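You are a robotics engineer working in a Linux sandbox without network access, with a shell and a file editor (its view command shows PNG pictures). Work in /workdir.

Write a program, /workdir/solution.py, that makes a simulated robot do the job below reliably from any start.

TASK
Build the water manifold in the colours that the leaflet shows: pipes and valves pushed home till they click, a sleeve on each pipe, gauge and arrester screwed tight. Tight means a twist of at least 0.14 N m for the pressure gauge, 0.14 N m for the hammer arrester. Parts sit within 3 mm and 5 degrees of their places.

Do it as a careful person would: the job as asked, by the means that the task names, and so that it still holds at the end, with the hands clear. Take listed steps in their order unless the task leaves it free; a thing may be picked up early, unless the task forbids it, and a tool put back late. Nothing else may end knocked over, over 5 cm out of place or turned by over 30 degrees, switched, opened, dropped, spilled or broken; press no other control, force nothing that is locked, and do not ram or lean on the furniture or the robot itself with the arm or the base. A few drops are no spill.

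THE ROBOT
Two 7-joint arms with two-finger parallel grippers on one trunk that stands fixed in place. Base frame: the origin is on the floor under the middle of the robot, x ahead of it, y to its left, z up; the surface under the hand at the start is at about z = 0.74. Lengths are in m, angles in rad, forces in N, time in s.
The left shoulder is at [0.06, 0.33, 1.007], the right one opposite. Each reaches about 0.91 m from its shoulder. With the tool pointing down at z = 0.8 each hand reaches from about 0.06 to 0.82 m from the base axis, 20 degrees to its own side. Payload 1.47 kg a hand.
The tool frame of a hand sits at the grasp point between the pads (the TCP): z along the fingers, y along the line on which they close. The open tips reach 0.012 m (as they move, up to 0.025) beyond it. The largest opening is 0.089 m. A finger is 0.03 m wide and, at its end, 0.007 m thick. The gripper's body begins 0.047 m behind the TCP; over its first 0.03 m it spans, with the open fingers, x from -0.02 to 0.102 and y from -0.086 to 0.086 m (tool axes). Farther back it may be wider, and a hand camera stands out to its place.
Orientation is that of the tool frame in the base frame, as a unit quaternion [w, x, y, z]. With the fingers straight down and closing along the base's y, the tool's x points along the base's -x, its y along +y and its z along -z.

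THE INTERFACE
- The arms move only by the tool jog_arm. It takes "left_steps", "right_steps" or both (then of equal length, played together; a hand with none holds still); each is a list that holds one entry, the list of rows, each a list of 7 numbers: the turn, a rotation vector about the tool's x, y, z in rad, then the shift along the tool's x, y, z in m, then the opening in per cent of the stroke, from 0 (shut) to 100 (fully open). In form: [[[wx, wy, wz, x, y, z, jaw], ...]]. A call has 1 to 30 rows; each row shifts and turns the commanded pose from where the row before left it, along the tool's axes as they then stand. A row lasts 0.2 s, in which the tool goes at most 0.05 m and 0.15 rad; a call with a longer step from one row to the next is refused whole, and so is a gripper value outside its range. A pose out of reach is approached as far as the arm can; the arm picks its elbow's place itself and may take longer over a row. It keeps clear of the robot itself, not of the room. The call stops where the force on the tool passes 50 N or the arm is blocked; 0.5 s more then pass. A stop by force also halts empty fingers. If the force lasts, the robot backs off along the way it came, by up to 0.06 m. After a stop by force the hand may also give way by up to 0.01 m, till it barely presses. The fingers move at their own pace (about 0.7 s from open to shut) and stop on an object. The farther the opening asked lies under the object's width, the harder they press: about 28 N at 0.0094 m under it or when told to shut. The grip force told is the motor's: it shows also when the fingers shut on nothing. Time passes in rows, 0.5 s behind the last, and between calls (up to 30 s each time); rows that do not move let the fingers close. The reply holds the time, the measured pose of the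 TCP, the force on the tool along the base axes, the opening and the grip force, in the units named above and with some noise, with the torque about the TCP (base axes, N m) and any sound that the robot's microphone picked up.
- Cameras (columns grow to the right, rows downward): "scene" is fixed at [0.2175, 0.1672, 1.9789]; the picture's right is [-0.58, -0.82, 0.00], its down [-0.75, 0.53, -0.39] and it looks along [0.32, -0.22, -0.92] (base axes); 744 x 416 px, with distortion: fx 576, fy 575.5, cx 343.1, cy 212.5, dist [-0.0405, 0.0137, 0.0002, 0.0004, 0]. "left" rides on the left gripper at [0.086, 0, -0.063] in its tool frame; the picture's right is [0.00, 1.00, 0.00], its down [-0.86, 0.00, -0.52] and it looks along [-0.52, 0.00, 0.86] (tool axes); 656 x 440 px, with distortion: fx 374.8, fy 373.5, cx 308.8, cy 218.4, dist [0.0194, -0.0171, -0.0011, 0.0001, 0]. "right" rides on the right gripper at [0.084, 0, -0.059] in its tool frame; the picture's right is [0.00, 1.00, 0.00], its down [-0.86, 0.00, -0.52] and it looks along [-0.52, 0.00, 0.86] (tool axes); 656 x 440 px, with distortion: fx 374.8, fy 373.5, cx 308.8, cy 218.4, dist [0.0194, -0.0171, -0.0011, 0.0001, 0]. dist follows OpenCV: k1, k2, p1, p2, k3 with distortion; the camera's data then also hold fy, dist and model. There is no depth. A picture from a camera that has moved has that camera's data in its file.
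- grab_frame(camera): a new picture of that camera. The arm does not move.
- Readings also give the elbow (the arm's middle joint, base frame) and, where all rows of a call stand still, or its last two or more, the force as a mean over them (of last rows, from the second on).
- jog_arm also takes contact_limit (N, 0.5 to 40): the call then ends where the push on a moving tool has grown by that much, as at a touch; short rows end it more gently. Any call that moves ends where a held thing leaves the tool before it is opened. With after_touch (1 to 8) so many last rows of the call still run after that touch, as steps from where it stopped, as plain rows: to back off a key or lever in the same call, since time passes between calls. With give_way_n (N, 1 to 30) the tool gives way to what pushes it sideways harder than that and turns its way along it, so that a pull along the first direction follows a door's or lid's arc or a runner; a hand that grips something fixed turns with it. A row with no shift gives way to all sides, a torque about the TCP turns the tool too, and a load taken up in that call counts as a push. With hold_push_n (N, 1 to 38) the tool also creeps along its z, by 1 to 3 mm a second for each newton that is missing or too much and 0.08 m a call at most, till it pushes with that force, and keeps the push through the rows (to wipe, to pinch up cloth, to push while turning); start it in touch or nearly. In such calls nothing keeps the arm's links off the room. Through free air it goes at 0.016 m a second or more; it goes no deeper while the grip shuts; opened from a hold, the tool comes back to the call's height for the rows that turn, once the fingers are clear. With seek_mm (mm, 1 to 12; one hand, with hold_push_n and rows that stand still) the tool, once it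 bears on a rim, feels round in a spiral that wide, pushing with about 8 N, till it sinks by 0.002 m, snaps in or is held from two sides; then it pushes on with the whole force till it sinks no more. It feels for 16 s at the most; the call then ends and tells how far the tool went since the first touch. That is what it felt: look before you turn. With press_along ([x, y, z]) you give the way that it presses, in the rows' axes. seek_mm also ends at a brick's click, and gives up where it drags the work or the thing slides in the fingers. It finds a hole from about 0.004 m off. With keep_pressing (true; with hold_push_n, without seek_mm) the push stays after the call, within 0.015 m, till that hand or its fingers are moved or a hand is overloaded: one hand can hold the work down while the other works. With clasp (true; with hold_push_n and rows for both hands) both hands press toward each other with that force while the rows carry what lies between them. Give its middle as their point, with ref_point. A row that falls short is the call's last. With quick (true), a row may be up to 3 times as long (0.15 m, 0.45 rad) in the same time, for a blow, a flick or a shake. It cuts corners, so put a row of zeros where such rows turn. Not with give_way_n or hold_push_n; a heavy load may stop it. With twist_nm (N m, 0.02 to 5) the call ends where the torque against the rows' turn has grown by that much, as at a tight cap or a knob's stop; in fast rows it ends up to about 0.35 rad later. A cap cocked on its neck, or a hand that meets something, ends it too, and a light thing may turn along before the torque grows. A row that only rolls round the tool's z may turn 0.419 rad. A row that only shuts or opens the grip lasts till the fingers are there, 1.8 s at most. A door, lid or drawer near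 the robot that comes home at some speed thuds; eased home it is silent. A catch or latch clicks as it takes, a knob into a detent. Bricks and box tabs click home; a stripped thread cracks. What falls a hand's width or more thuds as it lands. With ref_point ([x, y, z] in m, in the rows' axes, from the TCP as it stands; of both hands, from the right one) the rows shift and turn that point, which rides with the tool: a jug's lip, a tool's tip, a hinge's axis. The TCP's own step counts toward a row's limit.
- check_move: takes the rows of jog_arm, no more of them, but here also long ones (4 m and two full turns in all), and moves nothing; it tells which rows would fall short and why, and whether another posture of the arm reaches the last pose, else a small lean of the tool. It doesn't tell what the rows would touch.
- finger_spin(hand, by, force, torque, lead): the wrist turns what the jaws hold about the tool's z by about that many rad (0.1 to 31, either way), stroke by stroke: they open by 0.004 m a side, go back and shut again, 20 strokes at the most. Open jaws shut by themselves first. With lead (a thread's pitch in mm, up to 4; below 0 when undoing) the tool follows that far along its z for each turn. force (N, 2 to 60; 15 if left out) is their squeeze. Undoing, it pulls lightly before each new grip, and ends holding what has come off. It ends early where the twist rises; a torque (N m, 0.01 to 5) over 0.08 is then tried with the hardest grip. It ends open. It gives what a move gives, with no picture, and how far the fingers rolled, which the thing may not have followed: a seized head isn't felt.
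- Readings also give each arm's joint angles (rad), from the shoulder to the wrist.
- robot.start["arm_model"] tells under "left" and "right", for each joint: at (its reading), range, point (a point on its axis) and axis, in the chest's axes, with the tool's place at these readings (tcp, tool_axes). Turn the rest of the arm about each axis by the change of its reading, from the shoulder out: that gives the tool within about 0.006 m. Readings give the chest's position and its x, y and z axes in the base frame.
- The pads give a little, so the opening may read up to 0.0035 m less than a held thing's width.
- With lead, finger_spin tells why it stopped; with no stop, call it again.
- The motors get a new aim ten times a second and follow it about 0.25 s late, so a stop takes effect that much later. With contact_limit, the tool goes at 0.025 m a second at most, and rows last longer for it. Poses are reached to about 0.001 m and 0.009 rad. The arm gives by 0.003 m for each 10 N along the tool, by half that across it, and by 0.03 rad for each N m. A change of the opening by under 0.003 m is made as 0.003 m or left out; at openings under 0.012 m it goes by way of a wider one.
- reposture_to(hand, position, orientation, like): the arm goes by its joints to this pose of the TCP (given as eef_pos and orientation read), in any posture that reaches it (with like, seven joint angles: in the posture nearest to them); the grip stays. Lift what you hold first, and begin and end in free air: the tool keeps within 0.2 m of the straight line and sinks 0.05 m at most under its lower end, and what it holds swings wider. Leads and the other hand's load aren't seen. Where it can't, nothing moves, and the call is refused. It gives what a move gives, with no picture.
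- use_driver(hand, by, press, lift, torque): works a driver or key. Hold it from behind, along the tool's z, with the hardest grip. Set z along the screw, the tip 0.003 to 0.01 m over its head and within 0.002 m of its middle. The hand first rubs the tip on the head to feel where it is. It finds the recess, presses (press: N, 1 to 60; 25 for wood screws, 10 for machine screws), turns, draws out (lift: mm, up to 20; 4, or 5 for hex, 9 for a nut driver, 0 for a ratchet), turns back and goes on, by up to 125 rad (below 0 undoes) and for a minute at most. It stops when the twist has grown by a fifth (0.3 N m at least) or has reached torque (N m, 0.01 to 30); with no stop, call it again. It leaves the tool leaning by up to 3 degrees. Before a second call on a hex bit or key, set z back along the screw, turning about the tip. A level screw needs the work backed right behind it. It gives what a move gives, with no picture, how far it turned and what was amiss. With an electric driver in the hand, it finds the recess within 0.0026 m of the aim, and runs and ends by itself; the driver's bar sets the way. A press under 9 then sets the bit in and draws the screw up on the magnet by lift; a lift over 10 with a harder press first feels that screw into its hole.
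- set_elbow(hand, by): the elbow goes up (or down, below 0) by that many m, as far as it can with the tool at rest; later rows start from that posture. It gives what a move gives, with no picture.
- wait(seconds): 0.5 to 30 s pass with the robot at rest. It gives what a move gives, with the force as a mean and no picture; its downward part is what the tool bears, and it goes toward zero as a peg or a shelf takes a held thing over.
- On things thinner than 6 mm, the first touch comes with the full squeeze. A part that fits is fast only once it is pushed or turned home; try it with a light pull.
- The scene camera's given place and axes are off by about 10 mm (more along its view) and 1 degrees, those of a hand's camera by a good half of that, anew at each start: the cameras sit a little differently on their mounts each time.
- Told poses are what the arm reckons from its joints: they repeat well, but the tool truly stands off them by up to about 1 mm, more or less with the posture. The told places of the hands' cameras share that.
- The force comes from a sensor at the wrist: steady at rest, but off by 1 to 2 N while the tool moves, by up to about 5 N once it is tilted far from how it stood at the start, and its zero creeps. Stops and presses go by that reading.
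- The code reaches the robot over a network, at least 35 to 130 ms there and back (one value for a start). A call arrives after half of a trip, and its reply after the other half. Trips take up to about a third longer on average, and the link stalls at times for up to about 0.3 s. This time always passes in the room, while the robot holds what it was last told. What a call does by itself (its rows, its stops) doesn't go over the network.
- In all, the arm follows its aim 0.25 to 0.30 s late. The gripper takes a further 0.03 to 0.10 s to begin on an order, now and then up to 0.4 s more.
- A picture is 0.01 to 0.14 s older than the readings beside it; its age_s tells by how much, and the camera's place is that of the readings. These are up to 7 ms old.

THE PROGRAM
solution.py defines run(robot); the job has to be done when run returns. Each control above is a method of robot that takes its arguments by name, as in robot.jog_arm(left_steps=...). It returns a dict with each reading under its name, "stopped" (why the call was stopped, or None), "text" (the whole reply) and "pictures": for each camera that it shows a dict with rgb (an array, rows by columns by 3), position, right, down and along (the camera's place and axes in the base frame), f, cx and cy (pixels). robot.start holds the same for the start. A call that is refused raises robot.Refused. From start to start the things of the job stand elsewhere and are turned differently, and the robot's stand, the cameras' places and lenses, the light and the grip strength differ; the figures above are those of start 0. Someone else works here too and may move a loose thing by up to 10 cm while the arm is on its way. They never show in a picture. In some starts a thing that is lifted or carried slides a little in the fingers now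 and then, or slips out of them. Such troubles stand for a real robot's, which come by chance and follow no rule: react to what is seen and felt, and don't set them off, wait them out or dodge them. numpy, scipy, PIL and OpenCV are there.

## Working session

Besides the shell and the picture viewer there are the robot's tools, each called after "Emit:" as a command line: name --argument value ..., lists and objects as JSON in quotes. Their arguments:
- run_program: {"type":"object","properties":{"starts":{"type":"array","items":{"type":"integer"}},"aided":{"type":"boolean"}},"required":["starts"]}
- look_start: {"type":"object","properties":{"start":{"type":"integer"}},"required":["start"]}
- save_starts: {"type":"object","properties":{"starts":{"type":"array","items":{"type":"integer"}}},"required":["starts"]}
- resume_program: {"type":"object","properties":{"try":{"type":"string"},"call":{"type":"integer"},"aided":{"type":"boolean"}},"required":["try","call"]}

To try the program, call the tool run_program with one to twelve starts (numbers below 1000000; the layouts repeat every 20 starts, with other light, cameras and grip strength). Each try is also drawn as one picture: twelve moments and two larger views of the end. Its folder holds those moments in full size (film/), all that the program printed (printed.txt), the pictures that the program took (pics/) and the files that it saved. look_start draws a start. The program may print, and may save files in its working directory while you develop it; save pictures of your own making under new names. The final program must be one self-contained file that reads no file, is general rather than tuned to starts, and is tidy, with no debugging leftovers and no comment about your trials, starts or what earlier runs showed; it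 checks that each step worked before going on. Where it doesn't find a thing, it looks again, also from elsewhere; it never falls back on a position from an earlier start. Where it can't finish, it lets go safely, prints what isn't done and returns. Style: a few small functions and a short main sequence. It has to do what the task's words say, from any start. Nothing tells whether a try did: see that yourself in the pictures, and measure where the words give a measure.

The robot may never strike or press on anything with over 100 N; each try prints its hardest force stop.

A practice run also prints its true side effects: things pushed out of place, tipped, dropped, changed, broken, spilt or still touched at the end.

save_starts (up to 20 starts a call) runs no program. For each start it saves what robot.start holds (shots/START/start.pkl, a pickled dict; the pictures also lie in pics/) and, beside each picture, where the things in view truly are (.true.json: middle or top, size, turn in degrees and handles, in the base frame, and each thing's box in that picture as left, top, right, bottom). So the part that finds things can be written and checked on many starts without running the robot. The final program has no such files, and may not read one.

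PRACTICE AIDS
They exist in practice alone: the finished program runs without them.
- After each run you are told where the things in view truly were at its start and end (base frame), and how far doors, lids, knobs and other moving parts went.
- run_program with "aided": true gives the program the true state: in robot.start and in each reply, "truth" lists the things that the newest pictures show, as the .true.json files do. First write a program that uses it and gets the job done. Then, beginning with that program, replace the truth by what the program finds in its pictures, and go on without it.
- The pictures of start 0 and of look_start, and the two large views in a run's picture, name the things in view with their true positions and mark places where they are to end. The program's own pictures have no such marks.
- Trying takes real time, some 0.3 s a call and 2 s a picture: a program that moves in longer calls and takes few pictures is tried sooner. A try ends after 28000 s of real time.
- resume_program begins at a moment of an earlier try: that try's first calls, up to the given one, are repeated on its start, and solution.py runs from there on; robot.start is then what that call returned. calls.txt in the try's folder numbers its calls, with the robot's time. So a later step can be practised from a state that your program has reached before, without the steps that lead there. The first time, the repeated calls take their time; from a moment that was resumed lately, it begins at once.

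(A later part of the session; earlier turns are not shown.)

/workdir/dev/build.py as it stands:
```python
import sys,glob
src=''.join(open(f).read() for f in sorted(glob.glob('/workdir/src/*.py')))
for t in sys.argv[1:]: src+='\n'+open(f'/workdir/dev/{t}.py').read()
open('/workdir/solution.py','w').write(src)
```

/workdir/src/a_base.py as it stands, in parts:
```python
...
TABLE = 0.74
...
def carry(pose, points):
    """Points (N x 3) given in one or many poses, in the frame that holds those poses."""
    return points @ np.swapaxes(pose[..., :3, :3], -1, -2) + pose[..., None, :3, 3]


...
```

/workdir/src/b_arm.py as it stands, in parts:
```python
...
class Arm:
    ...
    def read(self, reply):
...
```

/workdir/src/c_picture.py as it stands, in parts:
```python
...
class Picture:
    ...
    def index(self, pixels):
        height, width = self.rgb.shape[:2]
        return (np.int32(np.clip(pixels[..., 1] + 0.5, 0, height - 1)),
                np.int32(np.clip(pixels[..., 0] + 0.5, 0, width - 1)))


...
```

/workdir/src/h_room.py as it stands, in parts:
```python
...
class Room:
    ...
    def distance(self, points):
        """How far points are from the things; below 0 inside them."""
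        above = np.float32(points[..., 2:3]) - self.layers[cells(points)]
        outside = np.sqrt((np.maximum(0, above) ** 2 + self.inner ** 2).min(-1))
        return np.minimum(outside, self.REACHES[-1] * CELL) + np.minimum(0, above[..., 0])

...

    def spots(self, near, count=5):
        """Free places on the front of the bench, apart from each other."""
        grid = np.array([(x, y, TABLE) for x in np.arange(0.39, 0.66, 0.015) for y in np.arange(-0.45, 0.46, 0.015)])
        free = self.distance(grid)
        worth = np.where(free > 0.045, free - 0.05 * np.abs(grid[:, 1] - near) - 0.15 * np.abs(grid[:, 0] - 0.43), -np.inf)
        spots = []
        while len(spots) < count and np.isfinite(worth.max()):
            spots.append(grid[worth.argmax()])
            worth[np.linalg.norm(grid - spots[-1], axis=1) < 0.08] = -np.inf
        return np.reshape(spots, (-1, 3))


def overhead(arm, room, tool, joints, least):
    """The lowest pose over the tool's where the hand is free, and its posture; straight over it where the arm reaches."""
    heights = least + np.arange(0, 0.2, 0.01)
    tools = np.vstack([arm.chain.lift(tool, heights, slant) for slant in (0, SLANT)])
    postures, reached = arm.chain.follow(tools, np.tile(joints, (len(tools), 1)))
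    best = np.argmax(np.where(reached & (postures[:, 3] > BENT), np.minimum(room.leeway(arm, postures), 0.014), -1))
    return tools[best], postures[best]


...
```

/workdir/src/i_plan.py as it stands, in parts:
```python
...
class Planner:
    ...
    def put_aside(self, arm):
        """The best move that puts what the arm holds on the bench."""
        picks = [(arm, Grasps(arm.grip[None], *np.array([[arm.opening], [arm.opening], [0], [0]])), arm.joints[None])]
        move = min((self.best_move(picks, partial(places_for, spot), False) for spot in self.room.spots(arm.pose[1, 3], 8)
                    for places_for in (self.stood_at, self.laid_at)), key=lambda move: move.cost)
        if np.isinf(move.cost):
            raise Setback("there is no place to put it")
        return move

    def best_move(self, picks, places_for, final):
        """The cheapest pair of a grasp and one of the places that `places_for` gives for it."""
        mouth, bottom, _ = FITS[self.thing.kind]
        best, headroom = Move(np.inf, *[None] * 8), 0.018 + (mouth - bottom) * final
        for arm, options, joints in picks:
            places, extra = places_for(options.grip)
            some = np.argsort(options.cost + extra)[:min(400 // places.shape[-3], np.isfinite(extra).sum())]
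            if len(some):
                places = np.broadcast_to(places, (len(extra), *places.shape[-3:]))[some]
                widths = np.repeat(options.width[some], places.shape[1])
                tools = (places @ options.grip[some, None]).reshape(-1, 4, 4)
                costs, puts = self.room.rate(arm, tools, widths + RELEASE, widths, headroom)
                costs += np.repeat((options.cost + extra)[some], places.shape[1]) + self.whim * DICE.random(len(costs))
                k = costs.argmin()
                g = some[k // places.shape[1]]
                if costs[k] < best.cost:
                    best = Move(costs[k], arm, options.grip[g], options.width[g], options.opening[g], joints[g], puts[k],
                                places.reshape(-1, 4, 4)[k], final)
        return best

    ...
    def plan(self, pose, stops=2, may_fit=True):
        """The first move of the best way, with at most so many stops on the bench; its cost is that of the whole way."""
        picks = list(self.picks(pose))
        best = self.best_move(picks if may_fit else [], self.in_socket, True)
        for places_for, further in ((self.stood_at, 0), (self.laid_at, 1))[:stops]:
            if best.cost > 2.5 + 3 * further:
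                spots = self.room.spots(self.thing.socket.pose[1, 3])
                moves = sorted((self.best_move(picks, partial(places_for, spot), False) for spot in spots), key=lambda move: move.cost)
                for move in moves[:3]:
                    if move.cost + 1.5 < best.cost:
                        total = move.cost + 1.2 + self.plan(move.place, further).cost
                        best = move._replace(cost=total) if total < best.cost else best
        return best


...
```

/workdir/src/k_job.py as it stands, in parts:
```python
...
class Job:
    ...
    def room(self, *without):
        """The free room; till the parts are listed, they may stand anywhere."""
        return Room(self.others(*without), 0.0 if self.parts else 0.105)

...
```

View /workdir/tmp/m.png

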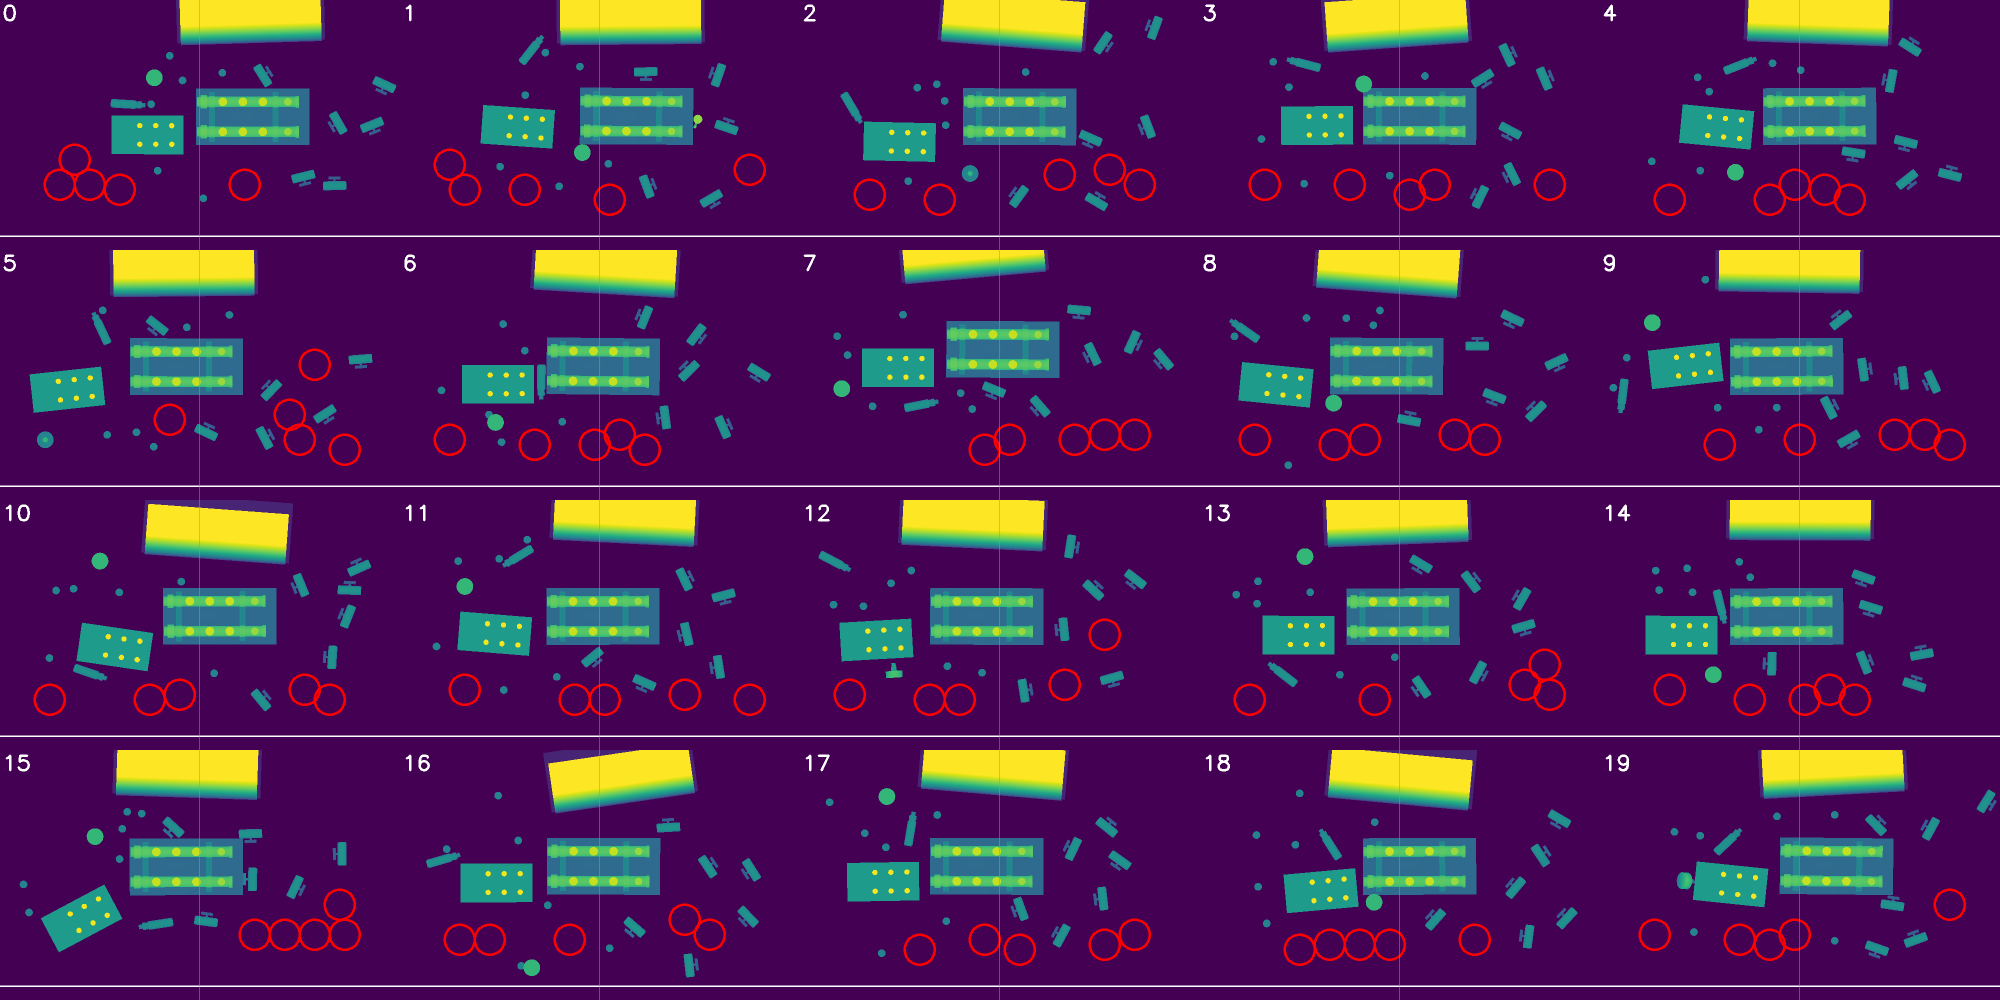

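```bash
cd /workdir; python3 - <<'E'
def edit(p,*pairs):
    s=open(p).read()
    for a,b in pairs:
        assert s.count(a)==1,(p,a,s.count(a))
        s=s.replace(a,b)
    open(p,'w').write(s)
s=open('src/h_room.py').read()
a=s.index('    def spots('); b=s.index('\n\ndef overhead')
s=s[:a]+'''    def spots(self):
        """The freest place in each of several strips across the front of the bench."""
        x, y = np.mgrid[0.36:0.66:0.01, -0.415:0.42:0.01]
        grid = np.dstack([x, y, 0 * x + TABLE]).transpose(1, 0, 2).reshape(7, -1, 3)
        free = self.distance(grid)
        worth = np.minimum(free, 0.08) - 0.15 * np.abs(grid[..., 0] - 0.43) - 0.1 * np.abs(grid - grid.mean(1)[:, None])[..., 1]
        best = np.arange(len(grid)), worth.argmax(1)
        return grid[best][free[best] > 0.03]
'''+s[b:]
open('src/h_room.py','w').write(s)
edit('src/i_plan.py',("self.room.spots(arm.pose[1, 3], 8)","self.room.spots()"),
('''                spots = self.room.spots(self.thing.socket.pose[1, 3])
                moves = sorted((self.best_move(picks, partial(places_for, spot), False) for spot in spots), key=lambda move: move.cost)
                for move in moves[:3]:
''','''                moves = [self.best_move(picks, partial(places_for, spot), False) for spot in self.room.spots()]
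                for move in sorted(moves, key=lambda move: move.cost):
'''),
('''                k = costs.argmin()
''','''                places = places.reshape(-1, 4, 4)
                if not final:
                    costs[self.room.distance(carry(places, self.thing.shape.corners[::6])).min(1) < 0.012] = np.inf
                k = costs.argmin()
'''),
('''                g = some[k // places.shape[1]]
''','''                g = some[k * len(some) // len(places)]
'''),('''                                places.reshape(-1, 4, 4)[k], final)''','''                                places[k], final)'''))
E
cd dev; export OMP_NUM_THREADS=1; python3 kinsim.py "[13,1,3,5]" > /tmp/a & python3 kinsim.py "[8,11,16,18]" > /tmp/b; wait; cat /tmp/a /tmp/b
```

```text
13 99s calls 621 leeway [13. 27.] short [] vRL(20,20)4.1 gLS(20,20)1.5 gLF(0,0)0.1 aLS(-30,60)2.3 aRF(0,0)0.3 pLF(0,0)0.2 l0 pLF(0,0)0.2 l0 pLF(10,10)0.2 r0 pLF(0,0)0.1 l0 pLF(0,0)0.1 l0 pLF(0,0)0.0 l0 sLF(0,0)0.6 sLF(0,0)0.7 sLF(10,10)0.8 sRF(0,0)1.0 sLF(0,0)0.6 sRF(0,0)0.6 vRS(-30,60)2.2 vLF(0,0)0.3 l0 vRL(0,0)3.7 vRS(-30,60)2.5 vLF(10,10)0.6 l12 vRS(-30,60)2.5 vLF(10,10)0.6 r0 vRS(-30,60)2.2 vLF(0,0)0.3 l0 vRS(-30,60)2.9 vLF(0,0)0.4 l0 vLS(60,-30)2.5 vLF(0,0)0.5 l0 **The manifold is built.**
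1 78s calls 569 leeway [12. 27.] short [] vRL(10,0)4.3 gRF(0,0)0.1 aLS(30,-60)2.2 aRF(0,0)0.0 pLF(10,10)0.4 r0 pLF(10,10)0.6 r0 pRF(10,10)0.4 r0 pLF(0,0)0.1 l0 pLF(0,0)0.1 l0 pRF(10,10)0.1 r0 sLF(10,10)0.8 sRF(0,0)0.6 sLF(20,20)1.1 sLF(0,0)0.6 sLF(20,20)1.2 sRF(0,0)0.7 vRS(-30,60)2.7 vRF(-10,-10)0.4 l12 vRL(0,0)3.7 vRS(-30,60)2.4 vRF(0,0)0.6 r0 vRS(-30,60)2.5 vRF(0,0)0.6 r0 vRS(-30,60)2.2 vLF(0,0)0.3 l0 vLS(-30,60)2.5 vLF(0,0)0.6 r0 vRF(-10,-10)0.8 r0 **The manifold is built.**
3 99s calls 653 leeway [11. 27.] short [] sRS(10,10)1.7 gLS(10,10)1.4 gRF(0,0)0.0 aLL(30,30)4.6 aLS(45,-45)1.9 aRF(0,0)0.1 pLF(0,0)0.3 l0 pLF(10,10)0.5 r0 pLF(10,10)0.4 r0 pLF(0,0)0.1 l0 pLF(0,0)0.1 l0 pLF(0,0)0.0 l0 sLF(0,0)0.7 sLF(10,10)0.8 sLF(20,20)1.4 sLF(10,10)0.8 sLF(0,0)0.7 sRF(0,0)0.6 vRL(0,0)3.7 vRS(45,-45)2.4 vLF(-10,-10)0.5 r12 vRS(-30,60)2.7 vLF(10,10)0.6 l12 vRS(30,-60)5.2 vRF(10,10)0.6 r0 vLS(-30,60)2.5 vLF(0,0)0.3 r0 vRS(-30,60)2.8 vLF(0,0)0.5 r0 vRL(0,0)3.6 vRS(-30,60)2.3 vLF(0,0)0.5 r0 **The manifold is built.**
5 84s calls 628 leeway [14. 27.] short [] sLS(10,10)1.9 gLL(-30,60)4.1 gRS(-30,60)2.1 gRF(0,0)0.3 aLS(45,-45)2.6 aRF(0,0)0.2 pLF(-10,-10)0.3 l0 pLF(0,0)0.3 l0 pLF(0,0)0.1 l0 pLF(0,0)0.1 l0 pLF(0,0)0.1 l0 pLF(0,0)0.0 l0 sLF(0,0)0.6 sRF(20,20)1.2 sRF(10,10)0.8 sLF(10,10)0.8 sLF(0,0)0.6 sLF(0,0)0.7 vLL(10,10)5.3 vRS(-30,60)2.2 vLF(0,0)0.3 l0 vLS(-30,60)2.5 vLF(0,0)0.6 l0 vRS(-30,60)2.4 vLF(10,10)0.6 l12 vRS(-30,60)2.3 vLF(0,0)0.3 l0 vRS(-30,60)2.4 vLF(0,0)0.4 l0 vRS(-30,60)2.4 vLF(0,0)0.4 l0 **The manifold is built.**
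8 68s calls 585 leeway [12. 27.] short [] sLS(10,10)1.8 gLF(0,0)0.1 aLS(30,-60)2.4 aRF(0,0)0.0 pLF(0,0)0.2 l0 pLF(0,0)0.4 l0 pLF(0,0)0.1 l0 pLF(0,0)0.1 l0 pLF(0,0)0.1 l0 pLF(0,0)0.0 l0 sLF(10,10)0.8 sLF(0,0)0.6 sLF(20,20)1.4 sLF(-10,-10)1.0 sLF(10,10)0.8 sLF(0,0)0.7 vRS(-30,60)2.3 vLF(0,0)0.3 l0 vRS(-30,64)2.6 vLF(0,0)0.6 l0 vRS(-30,60)2.6 vLF(10,10)0.6 l12 vLS(-30,60)2.4 vRF(-10,-10)0.4 l0 vRS(-30,60)2.3 vLF(0,0)0.4 l0 vRS(-30,60)2.3 vLF(0,0)0.4 l0 **The manifold is built.**
11 76s calls 594 leeway [14. 27.] short [] gLF(0,0)0.1 aLL(-20,-20)3.6 aRS(-30,60)1.9 aRF(0,0)0.0 pLF(0,0)0.3 l0 pLF(0,0)0.2 l0 pLF(10,10)0.2 r0 pLF(0,0)0.1 l0 pLF(0,0)0.1 l0 pLF(0,0)0.0 l0 sLF(10,10)0.8 sLF(0,0)0.7 sLF(10,10)0.8 sLF(30,30)1.7 sLF(0,0)0.6 sLF(0,0)0.7 vRS(-30,60)2.4 vLF(0,0)0.3 l0 vRS(45,-45)2.7 vLF(-10,-10)0.7 r12 vRS(-30,60)2.4 vLF(10,10)0.6 r0 vLS(45,-45)2.4 vLF(0,0)0.3 l0 vRS(-30,60)2.3 vLF(0,0)0.4 l0 vRS(-30,60)2.4 vLF(0,0)0.4 r0 **The manifold is built.**
16 69s calls 598 leeway [13. 27.] short [] gRF(0,0)0.4 aLS(-30,60)2.3 aRF(0,0)0.0 pLF(0,0)0.2 l0 pLF(0,0)0.3 l0 pLF(10,10)0.2 r0 pLF(0,0)0.1 l0 pLF(0,0)0.1 l0 pLF(0,0)0.0 l0 sLF(-10,-10)1.0 sLF(0,0)0.7 sRF(0,0)0.8 sLF(0,0)0.6 sLF(20,20)1.1 sRF(0,0)0.6 vRS(-30,60)2.5 vLF(0,0)0.3 l0 vRS(-30,60)2.8 vLF(10,10)0.6 l12 vRS(-30,60)2.5 vLF(10,10)0.6 r0 vRS(-30,60)2.5 vLF(0,0)0.3 l0 vRL(-20,-20)3.7 vLS(-30,60)2.3 vRF(0,0)0.5 l0 vRS(-30,60)2.5 vLF(0,0)0.4 l0 **The manifold is built.**
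18 103s calls 623 leeway [12. 27.] short [] gRF(0,0)1.3 aLL(0,0)3.1 aLS(45,-45)1.9 aRF(0,0)0.0 pLF(0,0)0.2 l0 pLF(10,10)0.4 r0 pRF(10,10)0.2 r0 pLF(0,0)0.1 l0 pLF(0,0)0.1 l0 pLF(0,0)0.0 l0 sLF(0,0)0.7 sLF(10,10)1.4 sLF(20,20)1.2 sLF(20,20)1.2 sLF(0,0)0.6 sLF(0,0)0.7 vRL(-10,-10)3.7 vRS(45,-45)2.3 vLF(-10,-10)0.4 l12 vRS(-30,62)2.7 vLF(10,10)0.6 l12 vRL(-20,-20)4.0 vLS(-30,60)2.5 vRF(0,0)0.6 r0 vRS(-30,60)2.2 vRF(0,0)0.3 l0 vRS(-30,60)2.3 vLF(0,0)0.4 l0 vRS(-30,60)2.3 vLF(0,0)0.5 r0 **The manifold is built.**
```

```bash
cd /workdir; python3 dev/build.py t_log; python3 -c "import ast;ast.parse(open('solution.py').read())"; du -sh runs; df -h /workdir | tail -1
```

```text
2.2G	runs
/dev/vda        252G  3.7G   78G   5% /
```

Emit:
run_program --starts '[100,104,105,106,107,108]' --aided true

```text
start 100: the program ran to its end; ended at 2049 s after 1151 calls; force stops 0; side effects: none; picture: runs/016_start100/film.png
truly, at the start (base frame, m): marker sleeve middle [0.749, 0.05, 0.75], turned 14.0 degrees; marker sleeve middle [0.396, -0.01, 0.75], turned -22.0 degrees; marker sleeve middle [0.823, 0.088, 0.75], turned -155.0 degrees; marker sleeve middle [0.478, 0.125, 0.75], turned 135.0 degrees; marker sleeve middle [0.773, -0.068, 0.75], turned 179.0 degrees; marker sleeve middle [0.677, 0.144, 0.75], turned -56.0 degrees; pipe stub middle [0.557, 0.179, 0.793], turned -90.0 degrees; pipe stub middle [0.557, 0.131, 0.793], turned -90.0 degrees; pipe stub middle [0.557, 0.083, 0.793], turned -90.0 degrees; pipe stub middle [0.613, 0.179, 0.793], turned -90.0 degrees; pipe stub middle [0.613, 0.131, 0.793], turned -90.0 degrees; pipe stub middle [0.613, 0.083, 0.793], turned -90.0 degrees; shut-off valve middle [0.441, -0.405, 0.751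], turned 2.0 degrees; shut-off valve middle [0.609, -0.52, 0.751], turned -158.0 degrees; shut-off valve middle [0.454, -0.313, 0.751], turned -167.0 degrees; shut-off valve middle [0.768, -0.196, 0.751], turned -58.0 degrees
truly, at the end (base frame, m): marker sleeve middle [0.685, -0.07, 0.835], turned -36.0 degrees; marker sleeve middle [0.685, -0.19, 0.835], turned -43.0 degrees; marker sleeve middle [0.595, -0.19, 0.835], turned 163.0 degrees; marker sleeve middle [0.595, -0.07, 0.835], turned 116.0 degrees; marker sleeve middle [0.685, -0.13, 0.835], turned -156.0 degrees; marker sleeve middle [0.595, -0.13, 0.835], turned -123.0 degrees; pipe stub middle [0.595, -0.07, 0.846], turned -46.0 degrees; pipe stub middle [0.595, -0.13, 0.846], turned -129.0 degrees; pipe stub middle [0.595, -0.19, 0.846], turned -73.0 degrees; pipe stub middle [0.685, -0.13, 0.846], turned -158.0 degrees; pipe stub middle [0.685, -0.19, 0.846], turned -47.0 degrees; shut-off valve middle [0.587, -0.13, 0.902], turned -90.0 degrees; shut-off valve middle [0.587, -0.19, 0.902], turned -87.0 degrees; shut-off valve middle [0.587, -0.07, 0.902], turned -87.0 degrees; shut-off valve middle [0.677, -0.07, 0.902], turned -92.0 degrees; shut-off valve middle [0.677, -0.13, 0.902], turned -88.0 degrees
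gauge: the fingers did not close on it
The manifold is built.

start 104: the program ran to its end; ended at 2437 s after 1388 calls; force stops 0; side effects: none; picture: runs/016_start104/film.png
truly, at the start (base frame, m): marker sleeve middle [0.506, 0.444, 0.75], turned -111.0 degrees; marker sleeve middle [0.716, 0.271, 0.75], turned 83.0 degrees; marker sleeve middle [0.478, 0.298, 0.75], turned -157.0 degrees; marker sleeve middle [0.758, 0.306, 0.75], turned 91.0 degrees; marker sleeve middle [0.78, -0.004, 0.75], turned -126.0 degrees; marker sleeve middle [0.801, 0.081, 0.75], turned -74.0 degrees; pipe stub middle [0.584, 0.276, 0.793], turned -95.0 degrees; pipe stub middle [0.579, 0.228, 0.793], turned -95.0 degrees; pipe stub middle [0.574, 0.18, 0.793], turned -95.0 degrees; pipe stub middle [0.639, 0.27, 0.793], turned -95.0 degrees; pipe stub middle [0.635, 0.223, 0.793], turned -95.0 degrees; pipe stub middle [0.63, 0.175, 0.793], turned -95.0 degrees; shut-off valve middle [0.444, -0.326, 0.751], turned -142.0 degrees; shut-off valve middle [0.555, -0.317, 0.751], turned 165.0 degrees; shut-off valve middle [0.47, -0.452, 0.751], turned -15.0 degrees; shut-off valve middle [0.747, -0.268, 0.751], turned 79.0 degrees
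truly, at the end (base frame, m): marker sleeve middle [0.685, 0.03, 0.835], turned -178.0 degrees; marker sleeve middle [0.595, -0.03, 0.835], turned 49.0 degrees; marker sleeve middle [0.595, -0.09, 0.835], turned 148.0 degrees; marker sleeve middle [0.595, 0.03, 0.835], turned 37.0 degrees; marker sleeve middle [0.685, -0.03, 0.835], turned -149.0 degrees; marker sleeve middle [0.685, -0.09, 0.835], turned -113.0 degrees; pipe stub middle [0.595, 0.03, 0.846], turned -38.0 degrees; pipe stub middle [0.595, -0.03, 0.846], turned -92.0 degrees; pipe stub middle [0.595, -0.09, 0.846], turned -133.0 degrees; shut-off valve middle [0.587, -0.03, 0.902], turned -91.0 degrees; shut-off valve middle [0.587, 0.03, 0.902], turned -92.0 degrees; shut-off valve middle [0.587, -0.091, 0.902], turned -86.0 degrees; shut-off valve middle [0.677, -0.03, 0.902], turned -91.0 degrees; shut-off valve middle [0.677, 0.03, 0.902], turned -90.0 degrees; shut-off valve middle [0.677, -0.091, 0.902], turned -87.0 degrees; pressure gauge middle [0.595, -0.165, 0.824], turned -54.0 degrees
red valve: it is not where it was
red valve: it slipped out of the fingers
red valve: the fingers did not close on it
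red valve: its handle was not found
red valve: its handle was not found
blue valve: it slipped out of the fingers
The manifold is built.

start 105: the program ran to its end; ended at 1941 s after 1086 calls; force stops 0; side effects: none; picture: runs/016_start105/film.png
truly, at the start (base frame, m): marker sleeve middle [0.759, 0.039, 0.75], turned 82.0 degrees; marker sleeve middle [0.4, 0.139, 0.75], turned 144.0 degrees; marker sleeve middle [0.435, 0.278, 0.75], turned 94.0 degrees; marker sleeve middle [0.81, 0.292, 0.75], turned 21.0 degrees; marker sleeve middle [0.796, -0.088, 0.75], turned 179.0 degrees; marker sleeve middle [0.443, 0.191, 0.75], turned -80.0 degrees; pipe stub middle [0.541, 0.419, 0.793], turned -84.0 degrees; pipe stub middle [0.546, 0.371, 0.793], turned -84.0 degrees; pipe stub middle [0.551, 0.323, 0.793], turned -84.0 degrees; pipe stub middle [0.596, 0.425, 0.793], turned -84.0 degrees; pipe stub middle [0.602, 0.377, 0.793], turned -84.0 degrees; pipe stub middle [0.607, 0.329, 0.793], turned -84.0 degrees; shut-off valve middle [0.493, -0.378, 0.751], turned -147.0 degrees; shut-off valve middle [0.655, -0.482, 0.751], turned -176.0 degrees; shut-off valve middle [0.43, -0.2, 0.751], turned -62.0 degrees; shut-off valve middle [0.758, 0.133, 0.751], turned 142.0 degrees
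truly, at the end (base frame, m): marker sleeve middle [0.595, 0.13, 0.835], turned 42.0 degrees; marker sleeve middle [0.685, 0.01, 0.835], turned 152.0 degrees; marker sleeve middle [0.595, 0.01, 0.835], turned 50.0 degrees; marker sleeve middle [0.685, 0.13, 0.835], turned -27.0 degrees; marker sleeve middle [0.685, 0.07, 0.835], turned -180.0 degrees; marker sleeve middle [0.595, 0.07, 0.835], turned -109.0 degrees; pipe stub middle [0.595, 0.13, 0.846], turned 170.0 degrees; pipe stub middle [0.595, 0.07, 0.846], turned -91.0 degrees; pipe stub middle [0.685, 0.13, 0.846], turned -52.0 degrees; pipe stub middle [0.685, 0.07, 0.846], turned 168.0 degrees; pipe stub middle [0.685, 0.01, 0.846], turned -139.0 degrees; shut-off valve middle [0.587, 0.07, 0.902], turned -92.0 degrees; shut-off valve middle [0.587, 0.01, 0.902], turned -92.0 degrees; shut-off valve middle [0.587, 0.13, 0.902], turned -94.0 degrees; shut-off valve middle [0.677, 0.13, 0.902], turned -92.0 degrees; shut-off valve middle [0.677, 0.07, 0.902], turned -90.0 degrees
The manifold is built.

start 106: the program ran to its end; ended at 1952 s after 1071 calls; force stops 0; side effects: none; picture: runs/016_start106/film.png
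truly, at the start (base frame, m): marker sleeve middle [0.472, 0.113, 0.75], turned -85.0 degrees; marker sleeve middle [0.411, 0.295, 0.75], turned -169.0 degrees; marker sleeve middle [0.766, 0.29, 0.75], turned 170.0 degrees; marker sleeve middle [0.494, 0.332, 0.75], turned -15.0 degrees; marker sleeve middle [0.567, 0.475, 0.75], turned 84.0 degrees; marker sleeve middle [0.686, 0.225, 0.75], turned 159.0 degrees; pipe stub middle [0.557, 0.329, 0.793], turned -90.0 degrees; pipe stub middle [0.557, 0.281, 0.793], turned -90.0 degrees; pipe stub middle [0.557, 0.233, 0.793], turned -90.0 degrees; pipe stub middle [0.613, 0.329, 0.793], turned -90.0 degrees; pipe stub middle [0.613, 0.281, 0.793], turned -90.0 degrees; pipe stub middle [0.613, 0.233, 0.793], turned -90.0 degrees; shut-off valve middle [0.632, -0.263, 0.751], turned 45.0 degrees; shut-off valve middle [0.732, -0.295, 0.751], turned -127.0 degrees; shut-off valve middle [0.462, -0.375, 0.751], turned -67.0 degrees; shut-off valve middle [0.488, -0.189, 0.751], turned 97.0 degrees
truly, at the end (base frame, m): marker sleeve middle [0.595, 0.08, 0.835], turned -95.0 degrees; marker sleeve middle [0.595, 0.02, 0.835], turned 159.0 degrees; marker sleeve middle [0.595, -0.04, 0.835], turned 120.0 degrees; marker sleeve middle [0.685, 0.08, 0.835], turned -63.0 degrees; marker sleeve middle [0.685, 0.02, 0.835], turned 42.0 degrees; marker sleeve middle [0.685, -0.04, 0.835], turned 148.0 degrees; pipe stub middle [0.595, 0.08, 0.846], turned -49.0 degrees; pipe stub middle [0.595, 0.02, 0.846], turned -63.0 degrees; pipe stub middle [0.595, -0.04, 0.846], turned -135.0 degrees; pipe stub middle [0.685, 0.02, 0.846], turned -91.0 degrees; shut-off valve middle [0.587, 0.08, 0.902], turned -92.0 degrees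; shut-off valve middle [0.587, 0.02, 0.902], turned -93.0 degrees; shut-off valve middle [0.587, -0.04, 0.902], turned -92.0 degrees; shut-off valve middle [0.677, 0.021, 0.902], turned -95.0 degrees; shut-off valve middle [0.677, 0.08, 0.902], turned -88.0 degrees; shut-off valve middle [0.677, -0.04, 0.902], turned -93.0 degrees
The manifold is built.

start 107: the program ran to its end; ended at 2591 s after 1583 calls; force stops 0; side effects: none; picture: runs/016_start107/film.png
truly, at the start (base frame, m): marker sleeve middle [0.519, 0.381, 0.75], turned -155.0 degrees; marker sleeve middle [0.511, 0.082, 0.75], turned 173.0 degrees; marker sleeve middle [0.673, 0.456, 0.75], turned -99.0 degrees; marker sleeve middle [0.559, 0.117, 0.75], turned 52.0 degrees; marker sleeve middle [0.794, 0.289, 0.75], turned -64.0 degrees; marker sleeve middle [0.73, 0.487, 0.75], turned 68.0 degrees; pipe stub middle [0.607, 0.329, 0.793], turned -90.0 degrees; pipe stub middle [0.607, 0.281, 0.793], turned -90.0 degrees; pipe stub middle [0.607, 0.233, 0.793], turned -90.0 degrees; pipe stub middle [0.663, 0.329, 0.793], turned -90.0 degrees; pipe stub middle [0.663, 0.281, 0.793], turned -90.0 degrees; pipe stub middle [0.663, 0.233, 0.793], turned -90.0 degrees; shut-off valve middle [0.563, 0.02, 0.751], turned 158.0 degrees; shut-off valve middle [0.709, -0.404, 0.751], turned -115.0 degrees; shut-off valve middle [0.802, -0.238, 0.751], turned 175.0 degrees; shut-off valve middle [0.657, -0.486, 0.751], turned 129.0 degrees
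truly, at the end (base frame, m): marker sleeve middle [0.735, 0.08, 0.835], turned -109.0 degrees; marker sleeve middle [0.735, -0.04, 0.835], turned -160.0 degrees; marker sleeve middle [0.645, -0.04, 0.835], turned -86.0 degrees; marker sleeve middle [0.645, 0.08, 0.835], turned 2.0 degrees; marker sleeve middle [0.735, 0.02, 0.835], turned -106.0 degrees; marker sleeve middle [0.645, 0.019, 0.835], turned 16.0 degrees; pipe stub middle [0.645, 0.08, 0.846], turned 165.0 degrees; pipe stub middle [0.645, -0.04, 0.846], turned -139.0 degrees; pipe stub middle [0.735, -0.04, 0.846], turned -140.0 degrees; shut-off valve middle [0.637, 0.079, 0.902], turned -87.0 degrees; shut-off valve middle [0.637, -0.04, 0.902], turned -94.0 degrees; shut-off valve middle [0.637, 0.02, 0.902], turned -93.0 degrees; shut-off valve middle [0.7, -0.06, 0.782], turned -26.0 degrees; shut-off valve middle [0.727, 0.08, 0.902], turned -93.0 degrees; shut-off valve middle [0.727, 0.02, 0.902], turned -92.0 degrees; pressure gauge middle [0.645, -0.115, 0.824], turned 108.0 degrees
white sleeve: it is not where it was
red valve: it slipped out of the fingers
red valve: it was not found
red valve: it was not found
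red valve: it was not found
red valve: it was not found
red valve: no hand can take it
red valve: it was not found
red valve: it was not found
red valve: it was not found
red valve: it was not found
red valve: no hand can take it
red valve: no hand can take it
Not fitted: red valve

start 108: the program ran to its end; ended at 1737 s after 955 calls; force stops 0; side effects: none; picture: runs/016_start108/film.png
truly, at the start (base frame, m): marker sleeve middle [0.784, 0.161, 0.75], turned 58.0 degrees; marker sleeve middle [0.785, 0.28, 0.75], turned 118.0 degrees; marker sleeve middle [0.73, 0.497, 0.75], turned -132.0 degrees; marker sleeve middle [0.342, 0.335, 0.75], turned 123.0 degrees; marker sleeve middle [0.763, 0.08, 0.75], turned 0.0 degrees; marker sleeve middle [0.807, 0.06, 0.75], turned -145.0 degrees; pipe stub middle [0.559, 0.399, 0.793], turned -96.0 degrees; pipe stub middle [0.554, 0.351, 0.793], turned -96.0 degrees; pipe stub middle [0.549, 0.303, 0.793], turned -96.0 degrees; pipe stub middle [0.614, 0.393, 0.793], turned -96.0 degrees; pipe stub middle [0.61, 0.345, 0.793], turned -96.0 degrees; pipe stub middle [0.605, 0.298, 0.793], turned -96.0 degrees; shut-off valve middle [0.485, -0.03, 0.751], turned -13.0 degrees; shut-off valve middle [0.546, -0.282, 0.751], turned 159.0 degrees; shut-off valve middle [0.513, -0.406, 0.751], turned 44.0 degrees; shut-off valve middle [0.779, -0.337, 0.751], turned 151.0 degrees
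truly, at the end (base frame, m): marker sleeve middle [0.595, 0.13, 0.835], turned 73.0 degrees; marker sleeve middle [0.595, 0.07, 0.835], turned 72.0 degrees; marker sleeve middle [0.595, 0.01, 0.835], turned 147.0 degrees; marker sleeve middle [0.685, 0.13, 0.835], turned 131.0 degrees; marker sleeve middle [0.685, 0.07, 0.835], turned -40.0 degrees; marker sleeve middle [0.685, 0.01, 0.835], turned -173.0 degrees; pipe stub middle [0.595, 0.13, 0.846], turned 171.0 degrees; pipe stub middle [0.595, 0.07, 0.846], turned 155.0 degrees; pipe stub middle [0.685, 0.13, 0.846], turned 161.0 degrees; pipe stub middle [0.685, 0.07, 0.846], turned 174.0 degrees; pipe stub middle [0.685, 0.01, 0.846], turned -132.0 degrees; shut-off valve middle [0.587, 0.13, 0.902], turned -94.0 degrees; shut-off valve middle [0.587, 0.07, 0.902], turned -93.0 degrees; shut-off valve middle [0.587, 0.01, 0.902], turned -93.0 degrees; shut-off valve middle [0.677, 0.07, 0.902], turned -92.0 degrees; shut-off valve middle [0.677, 0.13, 0.902], turned -92.0 degrees
The manifold is built.
```

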